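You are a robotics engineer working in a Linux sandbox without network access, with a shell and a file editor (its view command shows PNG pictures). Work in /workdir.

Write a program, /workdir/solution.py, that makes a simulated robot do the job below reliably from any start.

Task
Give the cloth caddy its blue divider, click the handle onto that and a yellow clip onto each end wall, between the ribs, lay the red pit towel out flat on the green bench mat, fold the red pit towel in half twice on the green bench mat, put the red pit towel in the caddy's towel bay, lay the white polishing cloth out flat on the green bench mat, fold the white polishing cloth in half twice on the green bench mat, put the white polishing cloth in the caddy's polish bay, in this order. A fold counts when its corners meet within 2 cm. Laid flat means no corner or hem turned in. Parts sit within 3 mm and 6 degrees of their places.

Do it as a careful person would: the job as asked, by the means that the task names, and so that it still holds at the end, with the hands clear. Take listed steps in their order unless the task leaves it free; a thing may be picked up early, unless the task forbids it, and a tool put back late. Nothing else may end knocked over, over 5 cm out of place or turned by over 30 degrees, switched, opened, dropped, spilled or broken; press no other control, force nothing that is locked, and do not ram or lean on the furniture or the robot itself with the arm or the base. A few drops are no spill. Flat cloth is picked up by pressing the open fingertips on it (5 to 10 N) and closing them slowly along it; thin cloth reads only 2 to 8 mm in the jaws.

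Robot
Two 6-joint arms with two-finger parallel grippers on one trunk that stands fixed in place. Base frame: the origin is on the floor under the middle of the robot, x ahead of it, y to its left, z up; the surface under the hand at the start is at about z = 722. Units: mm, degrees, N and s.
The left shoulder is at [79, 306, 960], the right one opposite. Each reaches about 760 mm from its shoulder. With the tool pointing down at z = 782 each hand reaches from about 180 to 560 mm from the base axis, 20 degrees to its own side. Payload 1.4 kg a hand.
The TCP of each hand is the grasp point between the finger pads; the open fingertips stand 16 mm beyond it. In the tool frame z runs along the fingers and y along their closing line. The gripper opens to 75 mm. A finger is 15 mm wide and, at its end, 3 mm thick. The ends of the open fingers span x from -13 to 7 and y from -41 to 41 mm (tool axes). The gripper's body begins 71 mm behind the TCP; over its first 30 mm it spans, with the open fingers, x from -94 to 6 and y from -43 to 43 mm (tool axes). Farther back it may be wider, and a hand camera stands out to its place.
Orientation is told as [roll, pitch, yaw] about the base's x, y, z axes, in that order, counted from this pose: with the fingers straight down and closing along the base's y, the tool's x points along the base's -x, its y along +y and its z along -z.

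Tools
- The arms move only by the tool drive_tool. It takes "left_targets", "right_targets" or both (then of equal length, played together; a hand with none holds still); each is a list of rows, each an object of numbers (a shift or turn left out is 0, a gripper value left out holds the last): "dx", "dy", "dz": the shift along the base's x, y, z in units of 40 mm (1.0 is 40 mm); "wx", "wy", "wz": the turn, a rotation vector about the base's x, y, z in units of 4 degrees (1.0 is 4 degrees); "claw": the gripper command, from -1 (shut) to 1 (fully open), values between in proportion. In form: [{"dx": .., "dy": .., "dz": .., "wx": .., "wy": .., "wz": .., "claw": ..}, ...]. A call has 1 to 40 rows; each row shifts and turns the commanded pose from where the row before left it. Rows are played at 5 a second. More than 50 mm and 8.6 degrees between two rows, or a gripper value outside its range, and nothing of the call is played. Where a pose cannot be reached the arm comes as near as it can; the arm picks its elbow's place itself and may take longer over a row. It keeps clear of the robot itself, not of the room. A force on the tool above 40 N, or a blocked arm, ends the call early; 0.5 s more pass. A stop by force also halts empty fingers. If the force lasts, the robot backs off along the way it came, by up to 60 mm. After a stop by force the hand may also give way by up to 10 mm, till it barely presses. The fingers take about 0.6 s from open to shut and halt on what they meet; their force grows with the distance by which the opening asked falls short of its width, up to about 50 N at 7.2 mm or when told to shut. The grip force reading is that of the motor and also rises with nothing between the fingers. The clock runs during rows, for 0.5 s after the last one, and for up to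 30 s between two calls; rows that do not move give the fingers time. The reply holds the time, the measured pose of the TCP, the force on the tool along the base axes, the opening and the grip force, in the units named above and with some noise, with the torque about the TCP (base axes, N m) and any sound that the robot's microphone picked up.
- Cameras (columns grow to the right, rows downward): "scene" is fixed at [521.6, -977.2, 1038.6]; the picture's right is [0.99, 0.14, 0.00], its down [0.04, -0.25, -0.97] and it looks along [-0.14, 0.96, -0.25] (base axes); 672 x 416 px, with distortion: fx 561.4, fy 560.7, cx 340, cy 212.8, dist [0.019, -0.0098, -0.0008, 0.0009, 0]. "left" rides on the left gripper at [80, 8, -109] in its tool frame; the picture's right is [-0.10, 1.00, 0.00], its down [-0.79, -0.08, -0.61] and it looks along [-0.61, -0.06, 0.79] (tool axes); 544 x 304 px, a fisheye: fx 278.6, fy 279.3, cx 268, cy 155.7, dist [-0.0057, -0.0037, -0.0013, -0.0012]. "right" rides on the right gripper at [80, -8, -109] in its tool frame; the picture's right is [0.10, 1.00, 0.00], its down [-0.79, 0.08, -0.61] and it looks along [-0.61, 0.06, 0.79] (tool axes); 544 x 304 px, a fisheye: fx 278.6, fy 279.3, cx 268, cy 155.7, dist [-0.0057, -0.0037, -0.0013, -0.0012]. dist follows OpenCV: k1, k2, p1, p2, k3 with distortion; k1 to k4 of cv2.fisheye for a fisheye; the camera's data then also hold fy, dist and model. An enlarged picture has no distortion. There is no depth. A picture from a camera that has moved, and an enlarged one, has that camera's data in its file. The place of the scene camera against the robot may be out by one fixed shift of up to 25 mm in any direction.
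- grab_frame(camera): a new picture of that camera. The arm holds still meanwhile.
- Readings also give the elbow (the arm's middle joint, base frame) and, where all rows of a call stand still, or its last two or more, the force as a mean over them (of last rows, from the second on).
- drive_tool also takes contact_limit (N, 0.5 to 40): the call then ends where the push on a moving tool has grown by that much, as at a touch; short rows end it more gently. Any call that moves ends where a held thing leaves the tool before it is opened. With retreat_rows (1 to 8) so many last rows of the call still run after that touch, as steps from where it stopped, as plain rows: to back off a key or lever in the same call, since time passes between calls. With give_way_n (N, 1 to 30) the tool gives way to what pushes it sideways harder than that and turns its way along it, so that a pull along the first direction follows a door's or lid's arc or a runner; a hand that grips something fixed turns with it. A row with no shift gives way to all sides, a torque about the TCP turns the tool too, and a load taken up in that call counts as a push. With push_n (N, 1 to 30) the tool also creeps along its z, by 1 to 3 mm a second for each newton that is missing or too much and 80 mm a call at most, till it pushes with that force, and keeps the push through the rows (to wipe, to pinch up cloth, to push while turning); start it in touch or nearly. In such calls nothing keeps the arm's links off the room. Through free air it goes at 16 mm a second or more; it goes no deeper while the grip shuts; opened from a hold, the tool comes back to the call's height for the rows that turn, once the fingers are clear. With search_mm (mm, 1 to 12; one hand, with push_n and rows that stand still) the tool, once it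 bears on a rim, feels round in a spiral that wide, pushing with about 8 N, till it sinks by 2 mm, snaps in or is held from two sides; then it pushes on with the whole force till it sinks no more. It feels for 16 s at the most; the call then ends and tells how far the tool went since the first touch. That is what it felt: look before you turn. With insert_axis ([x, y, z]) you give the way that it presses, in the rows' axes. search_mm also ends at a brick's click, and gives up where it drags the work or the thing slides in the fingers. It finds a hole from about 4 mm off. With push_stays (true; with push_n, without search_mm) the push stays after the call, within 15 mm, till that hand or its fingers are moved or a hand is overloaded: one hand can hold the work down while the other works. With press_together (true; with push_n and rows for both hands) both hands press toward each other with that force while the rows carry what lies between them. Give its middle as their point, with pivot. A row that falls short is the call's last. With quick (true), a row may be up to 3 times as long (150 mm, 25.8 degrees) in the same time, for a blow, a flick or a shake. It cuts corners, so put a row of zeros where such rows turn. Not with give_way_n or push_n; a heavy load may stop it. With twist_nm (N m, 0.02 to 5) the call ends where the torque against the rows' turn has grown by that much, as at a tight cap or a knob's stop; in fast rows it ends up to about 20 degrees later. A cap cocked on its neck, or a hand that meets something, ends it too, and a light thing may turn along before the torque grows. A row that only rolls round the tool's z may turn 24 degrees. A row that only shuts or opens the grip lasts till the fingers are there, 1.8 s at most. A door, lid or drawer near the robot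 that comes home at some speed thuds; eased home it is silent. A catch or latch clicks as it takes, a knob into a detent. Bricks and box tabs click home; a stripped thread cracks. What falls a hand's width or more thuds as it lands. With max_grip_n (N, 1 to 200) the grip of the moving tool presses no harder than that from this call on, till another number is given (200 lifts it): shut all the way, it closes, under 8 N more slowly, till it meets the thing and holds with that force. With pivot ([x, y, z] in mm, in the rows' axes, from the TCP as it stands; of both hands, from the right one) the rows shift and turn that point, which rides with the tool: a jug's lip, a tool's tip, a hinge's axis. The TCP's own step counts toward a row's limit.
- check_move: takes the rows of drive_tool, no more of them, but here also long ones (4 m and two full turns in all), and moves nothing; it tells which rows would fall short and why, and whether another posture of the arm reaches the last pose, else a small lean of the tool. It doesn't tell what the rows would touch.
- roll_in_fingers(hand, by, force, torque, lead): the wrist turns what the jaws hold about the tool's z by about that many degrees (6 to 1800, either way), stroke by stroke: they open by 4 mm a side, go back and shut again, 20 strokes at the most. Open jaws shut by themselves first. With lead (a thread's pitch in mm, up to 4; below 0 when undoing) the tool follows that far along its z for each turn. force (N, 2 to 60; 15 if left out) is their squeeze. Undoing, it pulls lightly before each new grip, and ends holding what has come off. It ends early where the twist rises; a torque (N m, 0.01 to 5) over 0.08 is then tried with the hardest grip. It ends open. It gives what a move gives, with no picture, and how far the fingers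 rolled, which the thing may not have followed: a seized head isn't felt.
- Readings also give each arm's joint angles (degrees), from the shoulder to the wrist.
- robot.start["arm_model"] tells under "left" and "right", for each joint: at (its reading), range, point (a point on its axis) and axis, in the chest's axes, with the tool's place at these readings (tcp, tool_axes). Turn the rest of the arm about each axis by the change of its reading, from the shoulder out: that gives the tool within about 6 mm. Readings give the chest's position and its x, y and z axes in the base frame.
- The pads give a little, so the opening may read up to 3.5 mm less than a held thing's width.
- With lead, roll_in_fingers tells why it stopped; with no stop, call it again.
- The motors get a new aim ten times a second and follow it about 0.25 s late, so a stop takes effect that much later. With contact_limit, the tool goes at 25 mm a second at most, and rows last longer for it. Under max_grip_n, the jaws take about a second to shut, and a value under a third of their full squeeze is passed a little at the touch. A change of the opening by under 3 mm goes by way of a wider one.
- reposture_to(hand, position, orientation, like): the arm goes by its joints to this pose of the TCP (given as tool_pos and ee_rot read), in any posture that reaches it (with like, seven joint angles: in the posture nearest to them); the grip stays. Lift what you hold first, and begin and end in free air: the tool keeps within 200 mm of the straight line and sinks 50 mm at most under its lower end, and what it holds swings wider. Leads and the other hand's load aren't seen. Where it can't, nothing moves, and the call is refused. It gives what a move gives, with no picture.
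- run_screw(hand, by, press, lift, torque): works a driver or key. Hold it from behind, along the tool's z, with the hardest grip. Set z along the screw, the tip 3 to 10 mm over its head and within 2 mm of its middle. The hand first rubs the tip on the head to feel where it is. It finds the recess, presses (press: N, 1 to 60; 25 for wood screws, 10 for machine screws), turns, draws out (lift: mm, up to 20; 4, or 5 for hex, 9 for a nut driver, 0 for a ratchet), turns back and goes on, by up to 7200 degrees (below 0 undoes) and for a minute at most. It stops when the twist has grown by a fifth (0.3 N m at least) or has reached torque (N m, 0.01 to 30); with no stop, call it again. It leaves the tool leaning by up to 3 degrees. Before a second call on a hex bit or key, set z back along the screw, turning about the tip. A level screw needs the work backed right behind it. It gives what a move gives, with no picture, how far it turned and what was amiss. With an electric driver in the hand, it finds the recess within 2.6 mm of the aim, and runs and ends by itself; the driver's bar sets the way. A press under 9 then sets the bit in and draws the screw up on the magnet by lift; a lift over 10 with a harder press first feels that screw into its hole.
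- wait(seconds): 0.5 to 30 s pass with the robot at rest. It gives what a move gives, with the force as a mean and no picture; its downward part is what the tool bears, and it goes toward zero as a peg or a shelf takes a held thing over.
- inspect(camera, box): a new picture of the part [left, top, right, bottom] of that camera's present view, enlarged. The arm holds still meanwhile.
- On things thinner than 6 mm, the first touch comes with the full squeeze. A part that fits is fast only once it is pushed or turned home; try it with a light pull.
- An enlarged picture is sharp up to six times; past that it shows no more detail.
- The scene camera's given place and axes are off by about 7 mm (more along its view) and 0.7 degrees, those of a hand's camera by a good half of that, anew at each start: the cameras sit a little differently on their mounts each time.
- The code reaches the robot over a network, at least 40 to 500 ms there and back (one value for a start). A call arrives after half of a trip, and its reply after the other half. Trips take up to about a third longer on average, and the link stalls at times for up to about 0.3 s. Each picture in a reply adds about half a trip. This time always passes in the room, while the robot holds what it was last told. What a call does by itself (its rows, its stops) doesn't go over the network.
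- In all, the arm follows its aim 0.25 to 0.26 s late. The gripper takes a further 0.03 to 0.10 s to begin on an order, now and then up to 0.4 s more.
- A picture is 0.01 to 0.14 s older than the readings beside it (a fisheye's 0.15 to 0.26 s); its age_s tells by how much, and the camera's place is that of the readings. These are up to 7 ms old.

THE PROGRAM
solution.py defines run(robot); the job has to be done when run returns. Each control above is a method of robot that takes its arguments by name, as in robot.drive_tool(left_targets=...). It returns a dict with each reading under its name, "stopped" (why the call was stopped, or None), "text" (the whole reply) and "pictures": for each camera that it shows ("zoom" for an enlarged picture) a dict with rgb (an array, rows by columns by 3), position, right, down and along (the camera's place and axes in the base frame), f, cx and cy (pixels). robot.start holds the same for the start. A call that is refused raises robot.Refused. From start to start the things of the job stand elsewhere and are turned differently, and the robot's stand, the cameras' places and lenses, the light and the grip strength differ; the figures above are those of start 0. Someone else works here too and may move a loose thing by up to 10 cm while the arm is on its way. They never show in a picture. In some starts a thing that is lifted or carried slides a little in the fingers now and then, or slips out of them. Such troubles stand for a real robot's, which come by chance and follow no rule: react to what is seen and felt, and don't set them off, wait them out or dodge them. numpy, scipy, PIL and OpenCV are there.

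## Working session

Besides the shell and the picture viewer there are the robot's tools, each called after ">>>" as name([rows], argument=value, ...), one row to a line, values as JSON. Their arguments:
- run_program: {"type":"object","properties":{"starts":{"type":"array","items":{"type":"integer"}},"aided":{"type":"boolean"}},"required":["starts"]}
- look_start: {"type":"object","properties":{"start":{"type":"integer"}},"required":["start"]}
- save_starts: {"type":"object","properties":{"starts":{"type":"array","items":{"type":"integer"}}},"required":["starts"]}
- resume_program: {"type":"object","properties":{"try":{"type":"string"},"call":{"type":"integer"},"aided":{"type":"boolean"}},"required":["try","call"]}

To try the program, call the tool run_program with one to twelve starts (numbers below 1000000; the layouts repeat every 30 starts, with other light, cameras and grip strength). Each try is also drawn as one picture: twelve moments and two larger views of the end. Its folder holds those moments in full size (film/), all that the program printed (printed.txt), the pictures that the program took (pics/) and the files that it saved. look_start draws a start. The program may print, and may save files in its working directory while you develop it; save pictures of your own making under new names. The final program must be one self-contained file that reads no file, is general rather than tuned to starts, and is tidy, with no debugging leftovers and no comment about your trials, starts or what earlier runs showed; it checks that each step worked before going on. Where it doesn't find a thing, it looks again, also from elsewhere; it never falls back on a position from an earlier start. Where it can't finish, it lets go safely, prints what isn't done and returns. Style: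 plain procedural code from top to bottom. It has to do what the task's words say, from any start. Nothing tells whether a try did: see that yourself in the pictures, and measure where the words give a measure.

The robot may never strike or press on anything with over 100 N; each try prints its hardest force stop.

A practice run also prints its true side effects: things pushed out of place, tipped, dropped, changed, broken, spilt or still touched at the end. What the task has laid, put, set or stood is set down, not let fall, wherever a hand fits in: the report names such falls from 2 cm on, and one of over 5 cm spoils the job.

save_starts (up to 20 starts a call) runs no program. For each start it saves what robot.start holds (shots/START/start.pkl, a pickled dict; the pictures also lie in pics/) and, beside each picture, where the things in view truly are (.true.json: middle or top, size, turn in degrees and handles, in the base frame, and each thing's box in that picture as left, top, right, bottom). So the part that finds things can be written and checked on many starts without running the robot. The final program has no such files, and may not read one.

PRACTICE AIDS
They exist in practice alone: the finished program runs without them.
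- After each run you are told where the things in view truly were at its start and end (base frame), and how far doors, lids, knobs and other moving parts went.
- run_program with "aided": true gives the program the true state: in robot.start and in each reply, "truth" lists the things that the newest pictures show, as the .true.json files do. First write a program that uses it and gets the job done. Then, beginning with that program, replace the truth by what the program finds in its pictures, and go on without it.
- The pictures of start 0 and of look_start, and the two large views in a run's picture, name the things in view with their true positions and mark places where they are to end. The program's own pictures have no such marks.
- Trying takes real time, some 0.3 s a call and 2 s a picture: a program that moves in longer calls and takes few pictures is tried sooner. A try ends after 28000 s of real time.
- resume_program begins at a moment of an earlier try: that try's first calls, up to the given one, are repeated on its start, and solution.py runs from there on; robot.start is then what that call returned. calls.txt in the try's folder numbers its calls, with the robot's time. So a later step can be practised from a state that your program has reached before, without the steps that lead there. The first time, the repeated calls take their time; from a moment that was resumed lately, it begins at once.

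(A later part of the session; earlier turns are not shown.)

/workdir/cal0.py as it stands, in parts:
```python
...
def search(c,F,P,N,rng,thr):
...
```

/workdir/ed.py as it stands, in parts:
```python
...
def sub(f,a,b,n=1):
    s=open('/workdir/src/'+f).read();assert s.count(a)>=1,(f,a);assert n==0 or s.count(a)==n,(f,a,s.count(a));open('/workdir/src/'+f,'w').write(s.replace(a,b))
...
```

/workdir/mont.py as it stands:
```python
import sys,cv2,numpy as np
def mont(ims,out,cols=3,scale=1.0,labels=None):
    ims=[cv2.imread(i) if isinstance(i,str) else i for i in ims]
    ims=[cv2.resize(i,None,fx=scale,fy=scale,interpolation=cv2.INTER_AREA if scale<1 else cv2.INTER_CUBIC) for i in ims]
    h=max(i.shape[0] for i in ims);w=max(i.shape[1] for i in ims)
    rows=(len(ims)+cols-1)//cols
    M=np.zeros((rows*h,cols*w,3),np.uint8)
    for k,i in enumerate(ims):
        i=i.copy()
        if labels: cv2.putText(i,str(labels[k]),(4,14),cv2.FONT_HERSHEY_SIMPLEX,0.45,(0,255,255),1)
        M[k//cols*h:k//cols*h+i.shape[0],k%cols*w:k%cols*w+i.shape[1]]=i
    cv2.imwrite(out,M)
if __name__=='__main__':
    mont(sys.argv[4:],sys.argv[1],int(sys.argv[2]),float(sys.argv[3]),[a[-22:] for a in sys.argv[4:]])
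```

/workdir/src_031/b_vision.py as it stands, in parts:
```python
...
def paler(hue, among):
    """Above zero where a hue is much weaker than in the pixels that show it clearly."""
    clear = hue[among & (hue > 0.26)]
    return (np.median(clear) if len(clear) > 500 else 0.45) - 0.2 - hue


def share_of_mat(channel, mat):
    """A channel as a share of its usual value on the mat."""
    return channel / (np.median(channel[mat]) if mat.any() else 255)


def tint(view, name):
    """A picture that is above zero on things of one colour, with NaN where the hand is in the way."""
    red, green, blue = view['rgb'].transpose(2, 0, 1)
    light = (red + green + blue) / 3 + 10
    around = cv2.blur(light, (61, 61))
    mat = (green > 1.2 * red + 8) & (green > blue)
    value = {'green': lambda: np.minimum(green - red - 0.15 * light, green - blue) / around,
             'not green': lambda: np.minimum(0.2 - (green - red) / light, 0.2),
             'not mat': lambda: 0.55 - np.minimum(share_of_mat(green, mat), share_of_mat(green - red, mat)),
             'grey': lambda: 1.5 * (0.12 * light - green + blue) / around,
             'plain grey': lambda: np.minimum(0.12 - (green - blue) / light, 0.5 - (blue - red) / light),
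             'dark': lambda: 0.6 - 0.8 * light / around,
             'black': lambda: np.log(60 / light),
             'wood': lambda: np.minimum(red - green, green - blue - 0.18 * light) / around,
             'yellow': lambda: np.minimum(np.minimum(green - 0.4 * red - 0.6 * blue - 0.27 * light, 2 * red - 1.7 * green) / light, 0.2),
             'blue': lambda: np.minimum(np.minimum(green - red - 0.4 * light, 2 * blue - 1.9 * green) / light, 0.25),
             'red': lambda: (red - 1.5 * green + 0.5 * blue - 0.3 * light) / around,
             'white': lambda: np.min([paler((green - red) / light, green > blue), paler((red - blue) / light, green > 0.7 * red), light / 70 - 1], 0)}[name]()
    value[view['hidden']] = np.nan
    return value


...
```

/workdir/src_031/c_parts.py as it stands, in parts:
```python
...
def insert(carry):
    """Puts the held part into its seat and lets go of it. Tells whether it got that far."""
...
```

View /tmp/m305.png

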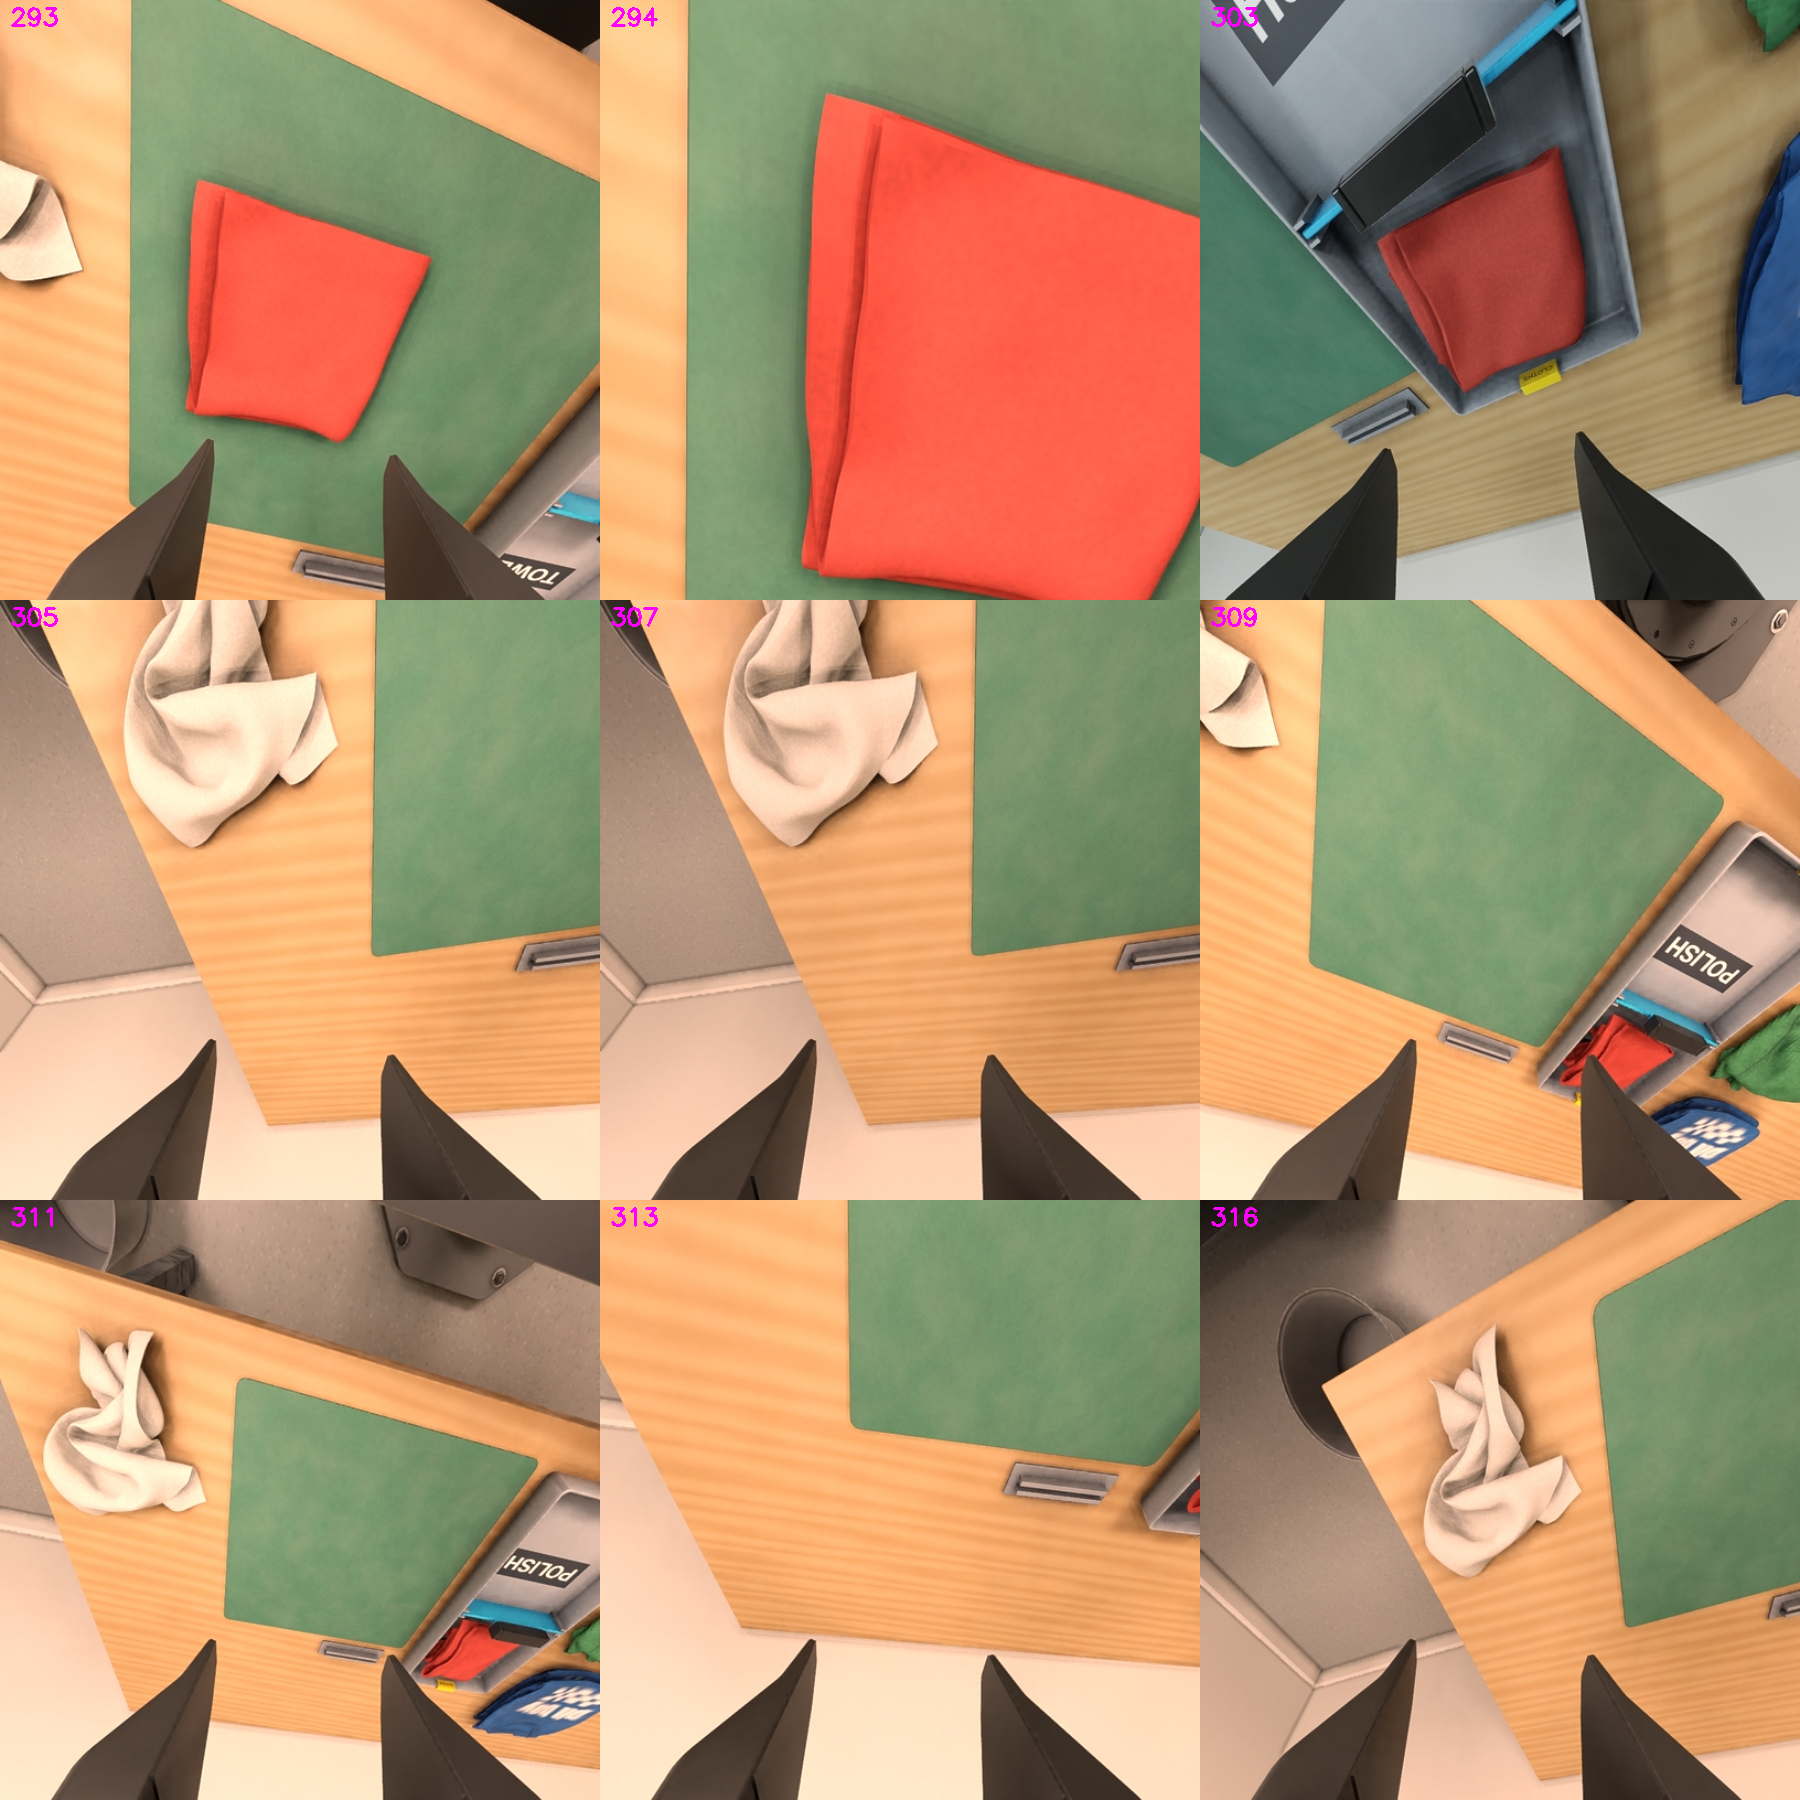

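```bash
cd /workdir && cat > /tmp/w305.py <<'E'
import sys; sys.path.insert(0,'/workdir')
from lib import *
np.set_printoptions(precision=2)
out=[]
for f in ['305','309','311','316']:
    im=cv2.imread(f'runs/031_start305/pics/{f}_zoom.png'); rgb=im[...,::-1].astype(np.float32)
    v={'rgb':rgb,'hidden':np.zeros(rgb.shape[:2],bool)}
    red,green,blue=rgb.transpose(2,0,1); light=(red+green+blue)/3+10
    h=(red-blue)/light; c=h[(green>0.7*red)&(h>0.26)]
    h2=(green-red)/light; c2=h2[(green>blue)&(h2>0.26)]
    print(f,np.percentile(c,[10,25,50,75,90,95]),len(c2),np.percentile(c2,[10,50,90]))
    print(np.histogram(h[green>0.7*red],np.arange(-0.1,1.01,0.05))[0])
    w=tint(v,'white')>0; wd=tint(v,'wood')>0
    o=im.copy(); o[w]=(o[w]*0.4+np.array([255,0,0])*0.6).astype(np.uint8)
    o2=im.copy(); o2[wd]=(o2[wd]*0.4+np.array([255,0,255])*0.6).astype(np.uint8)
    out.append(np.vstack([o,o2]))
cv2.imwrite('/tmp/w305.png',cv2.resize(np.hstack(out),None,fx=0.7,fy=0.7))
# histograms of the warmth in the first white-cloth picture of each start
for D in sorted(glob.glob('runs/031_start*')):
    rows=[]
    for fn in sorted(glob.glob(D+'/pics/*_zoom.png'))[40:]:
        rgb=cv2.imread(fn)[...,::-1].astype(np.float32)
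        red,green,blue=rgb.transpose(2,0,1); light=(red+green+blue)/3+10
        h=(red-blue)/light; c=h[(green>0.7*red)&(h>0.26)]
        wd=(np.minimum(red-green,green-blue-0.18*light)>0)&(green>0.7*red)&(h>0.26)
        if len(c)>500 and wd.sum()>500: rows.append([np.median(c),np.median(h[wd]),np.percentile(c,80)])
    rows=np.array(rows); print(D,len(rows),rows.min(0),np.median(rows,0),rows.max(0),np.abs(rows[:,0]-rows[:,1]).max())
E
python3 /tmp/w305.py
```

```text
305 [0.31 0.32 0.37 0.62 0.70 0.72] 636 [0.26 0.26 0.27]
[    0     0   115 38539 24117  7991 20182 18459 58695 22848  7021  4373  6004  7598 14006 17122 15493   537     0     0     0     0]
309 [0.32 0.36 0.60 0.69 0.73 0.74] 4443 [0.33 0.39 0.45]
[  133   126   254 57421 50336  8675 20716  8799 21235  7292  7708  4096  5139  7585 11256 21151 20991  2244    40    27     8     8]
311 [0.30 0.32 0.36 0.61 0.70 0.72] 1673 [0.26 0.27 0.41]
[  104   112   272 31308 16024  8095 22966 23330 58747 30246  5637  2403  4309  7428 12226 17163 15226   554    26    26    26     9]
316 [0.30 0.32 0.34 0.45 0.68 0.70] 1669 [0.26 0.27 0.28]
[    0     0   118 35033 20995   273  1880 17605 94677 31556  3779  1768  3249  4912  8432 17999 12000     8     0     0     0     0]
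runs/031_start304 49 [0.37 0.37 0.40] [0.43 0.43 0.50] [0.55 0.55 1.17] 0.04173091
runs/031_start305 29 [0.34 0.40 0.45] [0.43 0.64 0.65] [0.60 0.69 1.07] 0.32484227
runs/031_start308 45 [0.37 0.37 0.48] [0.49 0.50 0.55] [0.53 0.61 1.14] 0.12882492
runs/031_start311 42 [0.38 0.38 0.41] [0.42 0.43 0.46] [0.57 0.57 1.26] 0.011940092
runs/031_start313 67 [0.33 0.33 0.37] [0.40 0.40 0.44] [0.87 1.02 1.12] 0.21595633
runs/031_start318 63 [0.29 0.29 0.32] [0.38 0.38 0.46] [0.54 0.66 1.17] 0.28503764
runs/031_start319 60 [0.29 0.29 0.32] [0.39 0.39 0.43] [0.48 0.48 0.55] 0.012691557
runs/031_start322 57 [0.38 0.38 0.43] [0.49 0.49 0.55] [0.62 0.62 0.69] 0.00485754
runs/031_start323 49 [0.34 0.34 0.37] [0.40 0.40 0.46] [0.51 0.51 1.16] 0.008649588
runs/031_start324 72 [0.29 0.29 0.35] [0.37 0.37 0.43] [0.49 0.49 1.09] 0.023100466
runs/031_start325 57 [0.33 0.34 0.40] [0.42 0.42 0.49] [1.13 1.16 1.31] 0.029556632
runs/031_start329 46 [0.33 0.33 0.40] [0.41 0.41 0.45] [0.60 0.60 1.27] 0.0056354403
```

View /tmp/w305.png

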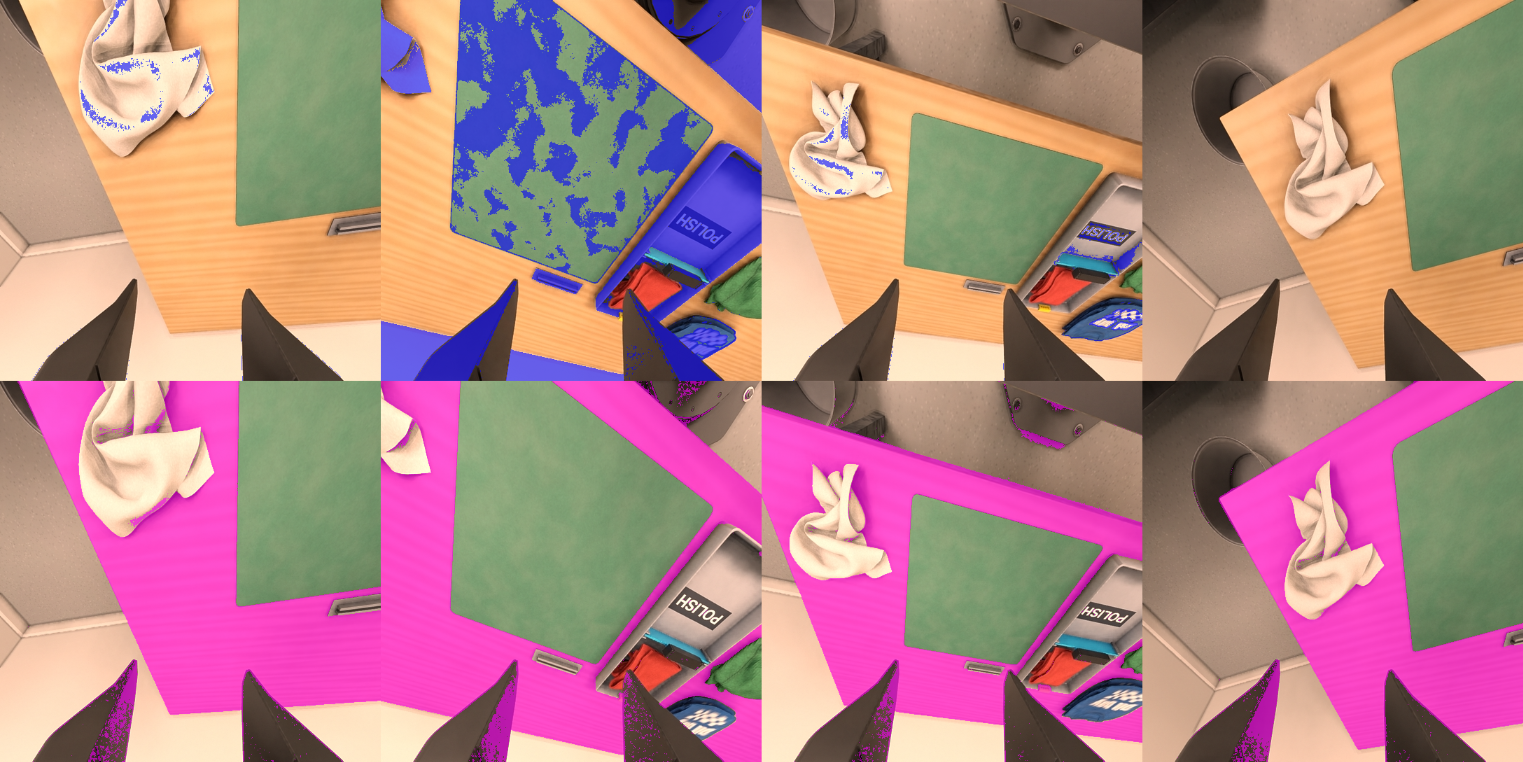

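```bash
cd /workdir && cat > /tmp/cast.py <<'E'
import glob,cv2,numpy as np,re
np.set_printoptions(precision=2,suppress=True,linewidth=200)
seen={}
for fn in sorted(glob.glob('shots/*/pics/*_left.png')+glob.glob('shots/*/pics/*_right.png')+glob.glob('runs/*/pics/000_left.png')+glob.glob('runs/*/pics/000_right.png')):
    key=(re.search(r'(\d+)/pics',fn).group(1),fn[-8:])
    if key in seen: continue
    rgb=cv2.imread(fn)[...,::-1].astype(np.float32)
    red,green,blue=rgb.transpose(2,0,1); light=(red+green+blue)/3+10
    mat=(2*green-red-blue>0.35*light)&(green>red+0.05*light)&(green>blue)
    wd=(np.minimum(red-green,green-blue-0.18*light)>0)&(green>0.7*red)
    if mat.sum()>3000 and wd.sum()>1000: seen[key]=[np.median(((green-red)/light)[mat]),np.median(((green-blue)/light)[mat]),np.median(((red-green)/light)[wd]),np.median(((green-blue)/light)[wd])]
rows=sorted(seen.items(),key=lambda kv:kv[1][0]-kv[1][1]); print(len(rows))
for k,v in rows[:10]+rows[len(rows)//2-1:len(rows)//2+1]+rows[-10:]: print(k,np.array(v))
E
python3 /tmp/cast.py; grep -n "tint(" src/[a-d]_*.py | cut -c1-190; grep -n "PATIENCE" src/[a-d]_*.py | cut -c1-190; ls runs | tail -60 | tr '\n' ' '
```

```text
320
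('305', 'ight.png') [0.23 0.31 0.31 0.31]
('264', 'left.png') [0.44 0.43 0.24 0.34]
('0', 'left.png') [0.54 0.5  0.27 0.37]
('119', 'left.png') [0.51 0.47 0.23 0.34]
('85', 'left.png') [0.55 0.5  0.24 0.36]
('184', 'left.png') [0.52 0.47 0.23 0.33]
('25', 'left.png') [0.51 0.46 0.27 0.33]
('246', 'ight.png') [0.35 0.29 0.2  0.33]
('278', 'left.png') [0.54 0.48 0.22 0.36]
('122', 'left.png') [0.49 0.43 0.23 0.31]
('169', 'ight.png') [0.38 0.2  0.18 0.27]
('124', 'ight.png') [0.37 0.2  0.17 0.26]
('294', 'ight.png') [0.42 0.12 0.11 0.21]
('20', 'ight.png') [0.44 0.15 0.13 0.24]
('15', 'ight.png') [0.42 0.12 0.14 0.22]
('240', 'ight.png') [0.45 0.15 0.12 0.24]
('154', 'left.png') [0.43 0.13 0.14 0.24]
('120', 'ight.png') [0.44 0.14 0.11 0.23]
('156', 'ight.png') [0.43 0.13 0.14 0.23]
('153', 'ight.png') [0.45 0.14 0.11 0.24]
('27', 'ight.png') [0.46 0.15 0.08 0.25]
('269', 'left.png') [0.43 0.12 0.14 0.22]
src/b_vision.py:85:def tint(view, name):
src/b_vision.py:271:    free['hidden'] |= cv2.dilate(cv2.erode(np.uint8(tint(view, 'yellow') > 0), np.ones((3, 3))), np.ones((7, 7))) > 0
src/b_vision.py:272:    landmarks = [(name, colour, edges, tint(free, colour)) for name, colour, edges in LANDMARKS if name in names]
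src/b_vision.py:344:    evidence = sum(np.nan_to_num(np.sign(sample(tint(view, colour), project(view, grid)))) for view in views)
src/b_vision.py:345:    wood = np.any([sample(tint(view, 'wood'), project(view, grid)) > 0 for view in views], axis=0)
src/c_parts.py:55:    edges, images = part_edges(name), [tint(view, colour or COLOUR[name]) for view in views]
src/c_parts.py:72:        return np.sign(sample(tint(view, COLOUR[name]), pixels))
src/c_parts.py:80:    evidence[(sample(tint(view, 'grey'), pixels) < -0.1) | (sample(tint(view, 'not green'), pixels) < -0.1)] = -1
src/d_cloth.py:32:    evidence = sample(tint(view, cloth['colour']), project(view, grid))
src/d_cloth.py:45:    wood = np.uint8((sample(tint(view, 'wood'), project(view, grid)) > 0) | (sample(tint(view, 'green'), project(view, grid)) > 0))
src/d_cloth.py:1039:    shows = tint(view, cloth['colour']) > 0
src/d_cloth.py:4:PATIENCE = 1300.0  # after so many seconds no cloth is laid out anew
src/d_cloth.py:765:        if S['reply']['time_s'] > PATIENCE:
src/d_cloth.py:1108:        if S['reply']['time_s'] > PATIENCE:
027_start151 027_start153 027_start157 027_start162 027_start164 027_start165 027_start169 027_start175 027_start179 027_start183 027_start198 027_start205 028_start240 028_start241 028_start246 028_start247 028_start257 028_start265 028_start269 028_start272 028_start273 028_start280 028_start282 028_start294 029_start151 029_start157 029_start162 029_start164 029_start165 029_start169 029_start175 029_start179 029_start183 029_start205 029_start269 029_start273 030_start151 030_start161 030_start162 030_start165 030_start181 030_start191 030_start209 030_start230 030_start232 030_start240 030_start282 030_start294 031_start304 031_start305 031_start308 031_start311 031_start313 031_start318 031_start319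 031_start322 031_start323 031_start324 031_start325 031_start329 
```

```bash
cd /workdir && sed -n 830,1000p src/d_cloth.py; cat runs/031_start313/printed.txt; sed -n 300,426p src/b_vision.py
```

```text
    """Draws the top hem of the once folded cloth onto the bottom one. Gives the map and both hems, or None if their corners won't meet."""
    for attempt, limit in enumerate((8.5, 10.5, 13, 18, 24)):
        shape = see_cloth(cloth, middle + 30 * ahead, 2)
        if not 0.44 < shape['open'] < 0.66 or four_sides(shape, ahead)[1] > 40 or sides_of(four_sides(shape, ahead)[0])[3] < 220:
            return None
        top, bottom = hems(look_closer(shape, shape['middle'] + 45 * ahead, 160), shape, cloth, ahead)
        note_hems(cloth, top, bottom, shape)
        along = unit(top[1] - top[0])
        out = np.cross(along, UP)
        strokes = (bottom - top) * FLAT - np.dot(cloth['skew'], [out, along])
        if length(strokes).max() < limit and length(bottom - top).max() < 17:
            return shape, top, bottom
        if attempt < 4:
            back, astray = strokes @ out < -4, length(strokes) > min(7, length(strokes).max() - 1)
            starts = top + np.outer([14, -14], along) - np.outer(np.where(back, 80, 16), out) + 0.5 * cloth['layer'] * UP
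            strokes = strokes + 3 * unit(strokes) if cloth['springy'] else strokes * (1 - 0.3 * back[:, None])
            draw_along(starts[astray], strokes[astray], 1.8)
    return None


def edge_pinches(hand, point, inward, style):
    """The ways to pinch up all layers at a point of the outline: one fingertip stands on the mat, the other on the cloth."""
    found = []
    for share in (1, 0.6):
        outer, inner = at_height(point - 6 * inward, MAT_TOP), at_height(point + style['depth'] * inward, MAT_TOP + share * style['rise'])
        found = found or [dict(touch, inward=inward, **style) for touch in touches(hand, inner, outer)]
    return found


def comb(cloth, end, way, reach=60, room=8):
    """Sweeps the open fingertips just over folded cloth toward a point of its loose end, which lays over what still stands up."""
    start, half = at_height(end - reach * way, MAT_TOP + 4 * cloth['layer'] + room), 36 * np.cross(UP, way)
    touch = cheapest(cloth, touches('right', start - half, start + half))
    plan('right', raised(touch['pose'], 45), touch['gap'])
    hover('right', touch['pose'], 14)
    play()
    dip('right', tips('right')[2] - start[2], 2)
    shift_hands(['right'], (reach + 2) * way, 10)
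    shift_hands(['right'], 50 * UP, 25)
    play()


def fold_over(cloth, shape, way):
    """Pinches up both layers at one end of the strip and carries them over to the other end. Tells whether it got that far."""
    corners, _ = four_sides(shape, way)
    moving, staying, along = unit(corners[1] - corners[2]), unit(corners[0] - corners[3]), cloth['fold']['along']
    start, target = edge_point(shape, corners[2] + along * moving, way), edge_point(shape, corners[3] + (along - 6 + cloth['layer']) * staying, -way)
    way = unit(target - start)
    twist = np.clip(wrap(bearing(staying) - bearing(moving - 2 * (moving @ way) * way)), -8, 8)
    pinch = min(edge_pinches('right', start, way, cloth['fold']), key=lambda pinch: pinch['cost'], default=None)
    if not pinch or not pinch_up([pinch], True):
        return False
    start = at_height(tips('right'), MAT_TOP + 6)
    end = at_height(target - cloth['bite'] * way, MAT_TOP + 22 + 2 * cloth['layer'])
    for angle in np.radians([30, 60, 90, 120, 150, 180]):
        share = (1 - np.cos(angle)) / 2
        carry_cloth({'right': (start + share * (end - start) + 0.37 * length(end - start) * np.sin(angle) * UP,
                               yaw(twist * share) @ turn(np.cross(UP, way) * 50 * share) @ upright(pinch['pose'][1]))}, 20)
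    if not carried(['right']):
        return False
    note_held('placed', [pinch], tips('right') - end)
    drop_cloth(['right'], away=40 * way)
    note_stack(cloth, 'fold')
    if not cloth['springy']:
        comb(cloth, target - (along - 54) * staying, way)
    return True


def widest(points):
    return length(points[..., None, :] - points[..., None, :, :]).max(axis=(-1, -2))


def drawn(cloth, stack, strokes):
    """Where the four corners of a stack, from the bottom up, come to lie after strokes on its top: the lower layers follow in part."""
    follows = [0, 0.75, 0.93, 1] if cloth['springy'] else np.clip(length(strokes)[..., None] / 45, [0, 0.1, 0.2, 1], [0, 0.1, 0.8, 1])
    return stack + np.array(follows)[..., None] * strokes[..., None, :]


def close_up(cloth, way, below):
    """Draws the flap of the twice folded cloth over the two corners below it. Gives the map and how far apart the four corners lie."""
    inward, strokes, stack = np.cross(UP, way), ground(np.zeros(3), 50, 2).reshape(-1, 3), None
    strokes = strokes[strokes @ way > -7 if cloth['springy'] else length(strokes) < 21]
    for attempt in range(4):
        shape = see_cloth(cloth, at_height(below[0] + 56 * (inward - way), MAT_TOP), 4)
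        corners, stray = four_sides(shape, way)
        if not 0.2 < shape['open'] < 0.33 or stray > 30:
            return shape, np.inf
        view = look_closer(shape, (corners[3] + shape['middle']) / 2, 95)
        top, end, side = loose_corners(view, shape, cloth, way) * FLAT
        if shape['open'] < 0.22 or stray > 16 or edge_crosses(view, cloth, top, way):
            if attempt:
                return shape, np.inf
            for along in (82, 50):
                comb(cloth, corners[3] + along * inward, way, 86, 4)
            note_stack(cloth, 'combed')
            continue
        below = below if stack is None else drawn(cloth, stack, top - stack[3])[:2]
        third = end if ((end - below) @ way).min() > 3 else top + np.clip((end - top) @ way, 0, 6 + 2 * cloth['layer']) * way
        stack, gap = np.array([*below, third, top]), widest(np.array([*below, top, end, side]))
        stroke = strokes[np.argmin(widest(drawn(cloth, stack, strokes)) + 0.12 * length(strokes))]
        note_stack(cloth, 'seen', shape, np.r_[stack, [end, side]], gap, stroke)
        if gap < 17 + attempt / 2 or attempt == 3 or widest(drawn(cloth, stack, stroke)) > widest(stack) - 3:
            break
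        start = top + 34 * inward - (26 if stroke @ way > -4 else 60) * way
        draw_along([at_height(start, MAT_TOP + 3.5 * cloth['layer'])], stroke + 2 * cloth['springy'] * unit(stroke), 1.5)
    return shape, gap


def fold_twice(cloth, shape):
    """Folds the flat cloth in half twice. Gives its map and how far apart its corners lie then."""
    away, way = frame('mat')[1][:, 0], -frame('mat')[1][:, 1]
    middle = on_mat(np.clip(410 - frame('mat')[0][0], -60, 25), 8)
    note_fold(cloth)
    for _ in range(2) if first_fold(cloth, shape, middle, away) else ():
        strip = square_up(cloth, middle, -away)
        if not strip:
            break
        shape, top, bottom = strip
        note_stack(cloth, 'strip')
        if fold_over(cloth, shape, way):
            return close_up(cloth, way, np.array([bottom[1] - 0.8 * cloth['layer'] * way, top[1] - (2 + cloth['layer'] / 2) * way]) * FLAT)
    return see_cloth(cloth, middle), np.inf


def lay_and_fold(cloth):
    """Lays the cloth flat and folds it, afresh until its corners meet. Gives its map."""
    shape = see_cloth(cloth, on_mat(70, -250))
    for limit in (20, 20, 20.5, 21, 22, 23, 24):
        shape, gap = fold_twice(cloth, lay_flat(cloth, shape))
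        if gap < limit:
            print(f"The {cloth['name']} is folded; its corners measure {gap:.0f} mm apart, give or take 5.")
            return shape
        if shape['open'] < 0.7:
            drag_out(cloth, shape, on_mat(-120, -160))
            shape = see_cloth(cloth, work_spot())
    raise RuntimeError(f"the corners of the {cloth['name']} would not meet")


def carry_cost(pinch, end):
    """How awkward it is to take a pinch and to bring its fingertips to an end (point, rotation)."""
    hand = pinch['hand']
    if length(turn_vector(leaning(hand, *end)[1] @ end[1].T)) > 58:
        return 1000 + pinch['cost']
    poses, cost = roomy({hand: end}, 50, False)
    return cost + length(turn_vector(end[1].T @ poses[hand][1]) * [1, 1, 2]) / 3 + 9 * pinch['cost']


def lift_pinches(cloth, shape, point, inward):
    """A few different ways for either hand to pinch up all layers of the folded cloth."""
    found = [pinch for hand in SIDE for pinch in edge_pinches(hand, edge_point(shape, point, inward), inward, cloth['lift'])]
    found.sort(key=lambda pinch: pinch['cost'])
    return [pinch for hand in SIDE for side in (1, -1) for pinch in [pinch for pinch in found if (pinch['hand'], pinch['side']) == (hand, side)][:4:3]]


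def way_in(cloth, onward, drop):
    """The fingertips' way into a bay, as distances beyond its middle and heights over its floor.

    Limp cloth is drawn in over the side wall, which strokes its layers back so that none lands tucked under."""
    if cloth['springy'] or abs(onward @ frame('caddy')[1][:, 0]) > 0.5:
        way = [(-40, drop + 100), (-40, drop + 30), (-74, drop + 10), (-30, drop - 16)]
    else:
        way = [(-145, drop + 100), (-145, drop + 12), (-70, drop + 2), (-35, drop - 16), (-5, 60)]
    return way + [(cloth['trail'] - 12, 36), (cloth['trail'], 0)]


def trail_in(cloth, pinch, drop):
    """Carries the folded cloth, which hangs by a drop, to the floor of its bay. Tells whether it got there."""
    hand, (point, rotation) = pinch['hand'], pinch['end']
    shift_hands([hand], (FLOOR + drop + 100 - place(goal(hand), TIP)[2]) * UP)
    for leg, (ahead, height) in enumerate(way_in(cloth, pinch['onward'], drop)):
        spot = at_height(point + (ahead - cloth['trail']) * pinch['onward'], max(FLOOR + height, point[2]))
The red pit towel is folded; its corners measure 18 mm apart, give or take 5.
Stopped: the job has taken too long. Not done: lay out, fold and stow the white polishing cloth.
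        S['calibration'], S['covariance'] = state[:count], np.linalg.inv(normal)[:count, :count]
    else:
        view['camera'] = first_guess
    view['tool'] = compose(view['camera'], invert(camera_mount(view['hand'], errors_of(view['hand']))))
    return fits


def fingertip_pixel(view, near):
    """The topmost point of the dark finger that reaches up to about a pixel, or None."""
    left, top = np.maximum(near.astype(int) - 70, 0)
    window = cv2.GaussianBlur(view['rgb'], (0, 0), 0.8)[top:top + 170, left:left + 140]
    vividness = window.max(2) - window.min(2) + 0.2 * window[..., 1]
    _, labels, stats, _ = cv2.connectedComponentsWithStats(np.uint8(vividness < np.percentile(vividness, [2, 65]).mean()))
    if len(stats) < 2:
        return None
    rows, columns = np.nonzero(labels == 1 + stats[1:, cv2.CC_STAT_AREA].argmax())
    return np.array([left + columns[rows < rows.min() + 4].mean(), top + rows.min() - 0.5]) if rows.min() > 1 else None


def measure_fingertips(hand):
    """Fixes the camera's place on the hand from where the open fingertips show against the mat."""
    for x, y, height in ((-40, 50, 230), (-70, 90, 200), (0, 60, 200), (-50, 10, 200)):
        travel(hand, sight_pose(hand, place(frame('mat'), [x, y - 55 * (hand == 'right'), MAT_TOP]), height, slant=0.58), 75)
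        view, slot = look(hand, FINGERS), SLOT[hand]
        ends = [[6.6, side * (opening(hand) / 2 + 0.8), 15.7] for side in (-1, 1)]
        shown = np.array([project(dict(view, camera=camera_mount(hand, errors_of(hand) + step)), ends) for step in np.eye(22, 21, -1) * 0.01])
        seen = [fingertip_pixel(view, pixel) for pixel in shown[0]]
        if any(pixel is None for pixel in seen):
            continue
        surprise, jacobian = (seen - shown[0]).ravel(), np.zeros((4, len(S['calibration'])))
        jacobian[:, slot] = (shown[1:] - shown[0]).reshape(21, 4).T / 0.01
        weight = np.linalg.inv(jacobian @ S['covariance'] @ jacobian.T + np.eye(4) * 0.5)
        note('fingertips', surprise, surprise @ weight @ surprise)
        if surprise @ weight @ surprise < 40:
            gain = S['covariance'] @ jacobian.T @ weight
            S['calibration'], S['covariance'] = S['calibration'] + gain @ surprise, S['covariance'] - gain @ jacobian @ S['covariance']
            return
    raise RuntimeError(f'the {hand} fingertips do not show against the mat')


def find_landmark(name, views):
    """Finds the mat or the caddy in views from high above the bench."""
    size, colour = (MAT, 'green') if name == 'mat' else (CADDY, 'plain grey')
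    grid = ground(np.array([480, 0, TABLE + size[2]]), 520, 5)
    evidence = sum(np.nan_to_num(np.sign(sample(tint(view, colour), project(view, grid)))) for view in views)
    wood = np.any([sample(tint(view, 'wood'), project(view, grid)) > 0 for view in views], axis=0)
    bench = np.zeros(wood.shape, np.uint8)
    if wood.any():
        cv2.fillConvexPoly(bench, cv2.convexHull(cv2.findNonZero(np.uint8(wood))), 1)
    pose, score = find_rectangle(np.sign(evidence) * bench, grid, size, 20)
    if score > 0.5:
        set_frame(name, (pose[0], yaw(wrap(bearing(pose[1][:, 0]), 90 if name == 'mat' else 180))))
    return score > 0.5


def parking(hand):
    return reach(hand, np.array([270.0, 330.0, 930.0] if hand == 'left' else [245.0, -430.0, 950.0]))


def park(hand):
    travel(hand, parking(hand))


def change_to(hand):
    """Takes the other hand out of this one's way."""
    park('left' if hand == 'right' else 'right')
    play()


def sight_pose(hand, point, height, spin=0, least_tilt=0, slant=0.2):
    """A pose whose camera, at a height over a point, sees it at a slant to the fingers' direction (the tips are at 0.58)."""
    poses = []
    for tilt in range(least_tilt, 62, 2):
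        rotation = yaw(outward(hand, point)) @ turn([0, -tilt, 0]) @ yaw(spin) @ DOWN
        sight = rotation @ [-slant, 0, 1]
        poses.append((point + sight * height / min(sight[2], -0.3) - rotation @ S['mount'][hand][0], rotation))
        if reserve(hand, poses[-1]) > 4:
            return poses[-1]
    return max(poses, key=lambda pose: reserve(hand, pose))


def calibrate_on(hand, name, stances, refind):
    """Looks at the mat or the caddy in each stance (height, spin, tilt), until the model fits what the camera sees."""
    fitted = 0
    for stance in stances + [(340, 25, 0), (340, -25, 0)]:
        travel(hand, sight_pose(hand, at_height(frame(name)[0], TABLE), *stance))
        view = look(hand, WIDE)
        if refind and not fitted and not find_landmark(name, [view]):
            continue
        if locate(view, 45, (name,), 0.6):
            fitted += 1
        if fitted == len(stances):
            return
    raise RuntimeError(f'the {name} does not show as expected')


def caddy_in_place(view):
    """Fits the caddy in a view. If it is not about where it was, finds it anew from above and says so."""
    loosen('caddy', 1)
    if locate(view, 12, least=0.7):
        return True
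    loosen('caddy', 4)
    if locate(view, 32, least=0.55) or locate(view, 12, least=0.35):
        return True
    calibrate_on(view['hand'], 'caddy', [(340, 0, 0)], True)
    return False


def survey():
    """Finds the mat and the caddy, and calibrates both arms and cameras on them."""
    views = []
    for x, y, tilt in ((370, 170, 9), (330, 260, 3), (430, 120, 27)):
        plan_together({hand: reach(hand, np.array([x, y * SIDE[hand], 1030.0]), tilt) for hand in SIDE}, claw=75)
        views += [look(hand, WIDE) for hand in SIDE]
        if find_landmark('mat', views) and find_landmark('caddy', views):
            break
    else:
        raise RuntimeError('the mat and the caddy were not both found')
    park('left')
    measure_fingertips('right')
    calibrate_on('right', 'mat', [(340, 0, 0), (340, 70, 0), (340, -70, 0), (200, 0, 36)], True)
    change_to('left')
    measure_fingertips('left')
    calibrate_on('left', 'mat', [(340, 0, 0)], False)
    calibrate_on('left', 'caddy', [(340, 0, 0), (340, -70, 0), (340, 70, 0), (190, 20, 40)], True)
```

```bash
cd /workdir && cat ed.py && python3 - <<'E'
from ed import *
sub('b_vision.py','''def share_of_mat(channel, mat):''','''def whiteness(red, green, blue):
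    """Above zero on bright things that have neither the mat's hue nor the wood's. A cast so warm that the mat pales is taken out first."""
    mat = (green > 1.2 * np.sqrt(red * blue) + 4) & (green > np.maximum(red, blue))
    excess = max(1, 1.45 * np.median(red[mat] / green[mat])) if mat.sum() > 3000 else 1
    red, blue = red / excess, blue * excess
    light = (red + green + blue) / 3 + 10
    return np.min([paler((green - red) / light, green > blue), paler((red - blue) / light, green > 0.7 * red), light / 70 - 1], 0)


def share_of_mat(channel, mat):''')
sub('b_vision.py',"""lambda: np.min([paler((green - red) / light, green > blue), paler((red - blue) / light, green > 0.7 * red), light / 70 - 1], 0)}""","""lambda: whiteness(red, green, blue)}""")
E
cat > /tmp/w2.py <<'E'
import sys; sys.path.insert(0,'/workdir')
from lib import *
from multiprocessing import Pool
np.set_printoptions(precision=2)
def old(red,green,blue):
    light=(red+green+blue)/3+10
    return np.min([paler((green - red) / light, green > blue), paler((red - blue) / light, green > 0.7 * red), light / 70 - 1], 0)
def one(D):
    rows=[];n=0
    for fn in sorted(glob.glob(D+'/pics/*_zoom.png'))[-28:]:
        rgb=cv2.imread(fn)[::2,::2,::-1].astype(np.float32); red,green,blue=rgb.transpose(2,0,1);n+=1
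        mat = (green > 1.2 * np.sqrt(red * blue) + 4) & (green > np.maximum(red, blue))
        e=1.45*np.median(red[mat]/green[mat]) if mat.sum()>750 else 0
        if e>1:
            rgb=cv2.imread(fn)[...,::-1].astype(np.float32); c=rgb.transpose(2,0,1)
            rows.append((fn[-12:-9],round(float(e),2),int(((old(*c)>0)!=(whiteness(*c)>0)).sum())))
    return D,n,rows
if __name__=='__main__':
    tot=0
    for D,n,rows in Pool(4).map(one,sorted(glob.glob('runs/028_*')+glob.glob('runs/029_*')+glob.glob('runs/03[01]_*'))):
        tot+=n
        if rows: print(D,len(rows),rows[-14:])
    print(tot)
    out=[]
    for f in ['305','309','311','316']:
        im=cv2.imread(f'runs/031_start305/pics/{f}_zoom.png'); rgb=im[...,::-1].astype(np.float32)
        v={'rgb':rgb,'hidden':np.zeros(rgb.shape[:2],bool)}
        t=tint(v,'white'); print(t.dtype); w=t>0
        o=im.copy(); o[w]=(o[w]*0.4+np.array([255,0,0])*0.6).astype(np.uint8); out.append(o)
    cv2.imwrite('/tmp/w305.png',cv2.resize(np.hstack(out),None,fx=0.8,fy=0.8))
E
timeout 100 python3 /tmp/w2.py
python3 - <<'E'
import cv2,numpy as np,glob
fs=sorted(glob.glob('/workdir/runs/031_start313/pics/*_zoom.png'))[-48:]
ims=[cv2.putText(cv2.resize(cv2.imread(f),(240,240),interpolation=cv2.INTER_AREA),f[-12:-9],(4,16),0,0.55,(255,0,255),2) for f in fs]
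cv2.imwrite('/tmp/m313.png',np.vstack([np.hstack(ims[i:i+8]) for i in range(0,48,8)]))
E
```

```text
import re
def sub(f,a,b,n=1):
    s=open('/workdir/src/'+f).read();assert s.count(a)>=1,(f,a);assert n==0 or s.count(a)==n,(f,a,s.count(a));open('/workdir/src/'+f,'w').write(s.replace(a,b))
def setdef(f,name,new):
    s=open('/workdir/src/'+f).read();m=re.search(r'^def '+name+r'\(.*?\n\n\n',s,re.S|re.M);assert m,name
    open('/workdir/src/'+f,'w').write(s[:m.start()]+(new.strip('\n')+'\n\n\n' if new.strip() else '')+s[m.end():])
runs/028_start246 26 [('417', 1.05, 231), ('424', 1.04, 151), ('432', 1.05, 226), ('439', 1.04, 127), ('441', 1.03, 116), ('448', 1.05, 206), ('455', 1.05, 237), ('462', 1.05, 221), ('478', 1.04, 477), ('479', 1.04, 86), ('487', 1.04, 451), ('488', 1.04, 122), ('504', 1.03, 82), ('505', 1.06, 119)]
runs/028_start265 25 [('392', 1.04, 89), ('401', 1.04, 157), ('409', 1.03, 128), ('418', 1.04, 162), ('433', 1.04, 282), ('435', 1.03, 104), ('436', 1.03, 73), ('444', 1.04, 274), ('446', 1.03, 99), ('447', 1.03, 67), ('454', 1.04, 265), ('455', 1.04, 114), ('465', 1.03, 119), ('466', 1.05, 84)]
runs/028_start272 1 [('454', 1.0, 22)]
runs/028_start280 28 [('422', 1.02, 101), ('429', 1.02, 91), ('437', 1.03, 121), ('446', 1.02, 96), ('452', 1.02, 97), ('461', 1.03, 83), ('470', 1.01, 97), ('477', 1.03, 114), ('485', 1.03, 107), ('492', 1.02, 113), ('502', 1.03, 126), ('509', 1.03, 121), ('520', 1.03, 129), ('529', 1.03, 101)]
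runs/029_start151 5 [('171', 1.0, 0), ('191', 1.0, 6), ('192', 1.0, 9), ('193', 1.0, 5), ('194', 1.0, 3)]
runs/029_start165 1 [('164', 1.0, 1)]
runs/029_start169 15 [('008', 1.01, 96), ('011', 1.03, 159), ('014', 1.01, 226), ('036', 1.01, 1609), ('061', 1.01, 23), ('078', 1.01, 116), ('090', 1.01, 77), ('102', 1.02, 108), ('114', 1.01, 102), ('122', 1.01, 126), ('133', 1.01, 99), ('144', 1.01, 35), ('153', 1.01, 54), ('155', 1.01, 21)]
runs/029_start175 8 [('008', 1.01, 50), ('011', 1.01, 65), ('058', 1.0, 76), ('072', 1.0, 76), ('084', 1.01, 109), ('109', 1.0, 63), ('110', 1.0, 4), ('132', 1.02, 40)]
runs/029_start179 15 [('006', 1.02, 463), ('008', 1.06, 272), ('011', 1.05, 236), ('014', 1.05, 492), ('016', 1.04, 112), ('036', 1.04, 98), ('046', 1.06, 124), ('060', 1.06, 303), ('078', 1.04, 307), ('079', 1.05, 95), ('091', 1.04, 157), ('092', 1.06, 89), ('102', 1.05, 2672), ('112', 1.05, 216)]
runs/029_start205 20 [('048', 1.02, 53), ('058', 1.03, 160), ('066', 1.03, 153), ('075', 1.03, 147), ('092', 1.02, 270), ('093', 1.03, 51), ('104', 1.03, 326), ('105', 1.03, 31), ('112', 1.02, 255), ('113', 1.02, 29), ('125', 1.02, 106), ('126', 1.05, 58), ('135', 1.02, 134), ('145', 1.02, 64)]
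runs/030_start151 4 [('150', 1.0, 2), ('151', 1.01, 7), ('152', 1.01, 5), ('153', 1.0, 10)]
runs/030_start165 2 [('132', 1.0, 3), ('140', 1.0, 4)]
runs/030_start191 24 [('124', 1.03, 121), ('143', 1.02, 199), ('144', 1.02, 48), ('151', 1.02, 283), ('152', 1.02, 51), ('160', 1.02, 202), ('161', 1.02, 38), ('174', 1.02, 71), ('175', 1.04, 71), ('176', 1.04, 65), ('177', 1.04, 70), ('183', 1.02, 53), ('184', 1.04, 74), ('185', 1.04, 58)]
runs/030_start230 17 [('086', 1.01, 54), ('095', 1.02, 65), ('103', 1.01, 57), ('113', 1.01, 68), ('121', 1.01, 72), ('128', 1.01, 59), ('136', 1.01, 59), ('144', 1.01, 65), ('166', 1.01, 47), ('167', 1.01, 18), ('175', 1.01, 42), ('176', 1.01, 16), ('190', 1.0, 22), ('191', 1.03, 33)]
runs/031_start305 18 [('249', 1.19, 110531), ('257', 1.19, 81459), ('275', 1.19, 91182), ('276', 1.19, 4072), ('282', 1.19, 91094), ('283', 1.19, 3557), ('293', 1.19, 8512), ('294', 1.21, 877), ('305', 1.18, 130060), ('307', 1.18, 122301), ('309', 1.19, 57936), ('311', 1.17, 139114), ('313', 1.17, 84792), ('316', 1.18, 123301)]
runs/031_start308 27 [('345', 1.04, 112), ('355', 1.05, 203), ('364', 1.05, 230), ('372', 1.05, 193), ('379', 1.06, 261), ('385', 1.06, 245), ('393', 1.06, 243), ('408', 1.05, 434), ('409', 1.05, 110), ('415', 1.06, 904), ('416', 1.06, 97), ('427', 1.05, 184), ('428', 1.07, 134), ('437', 1.0, 55)]
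runs/031_start325 11 [('346', 1.01, 438), ('347', 1.01, 228), ('355', 1.01, 449), ('356', 1.01, 243), ('364', 1.0, 240), ('365', 1.01, 132), ('376', 1.0, 7), ('377', 1.03, 318), ('386', 1.03, 89), ('388', 1.0, 70), ('499', 1.03, 300)]
1331
float32
float32
float32
float32
```

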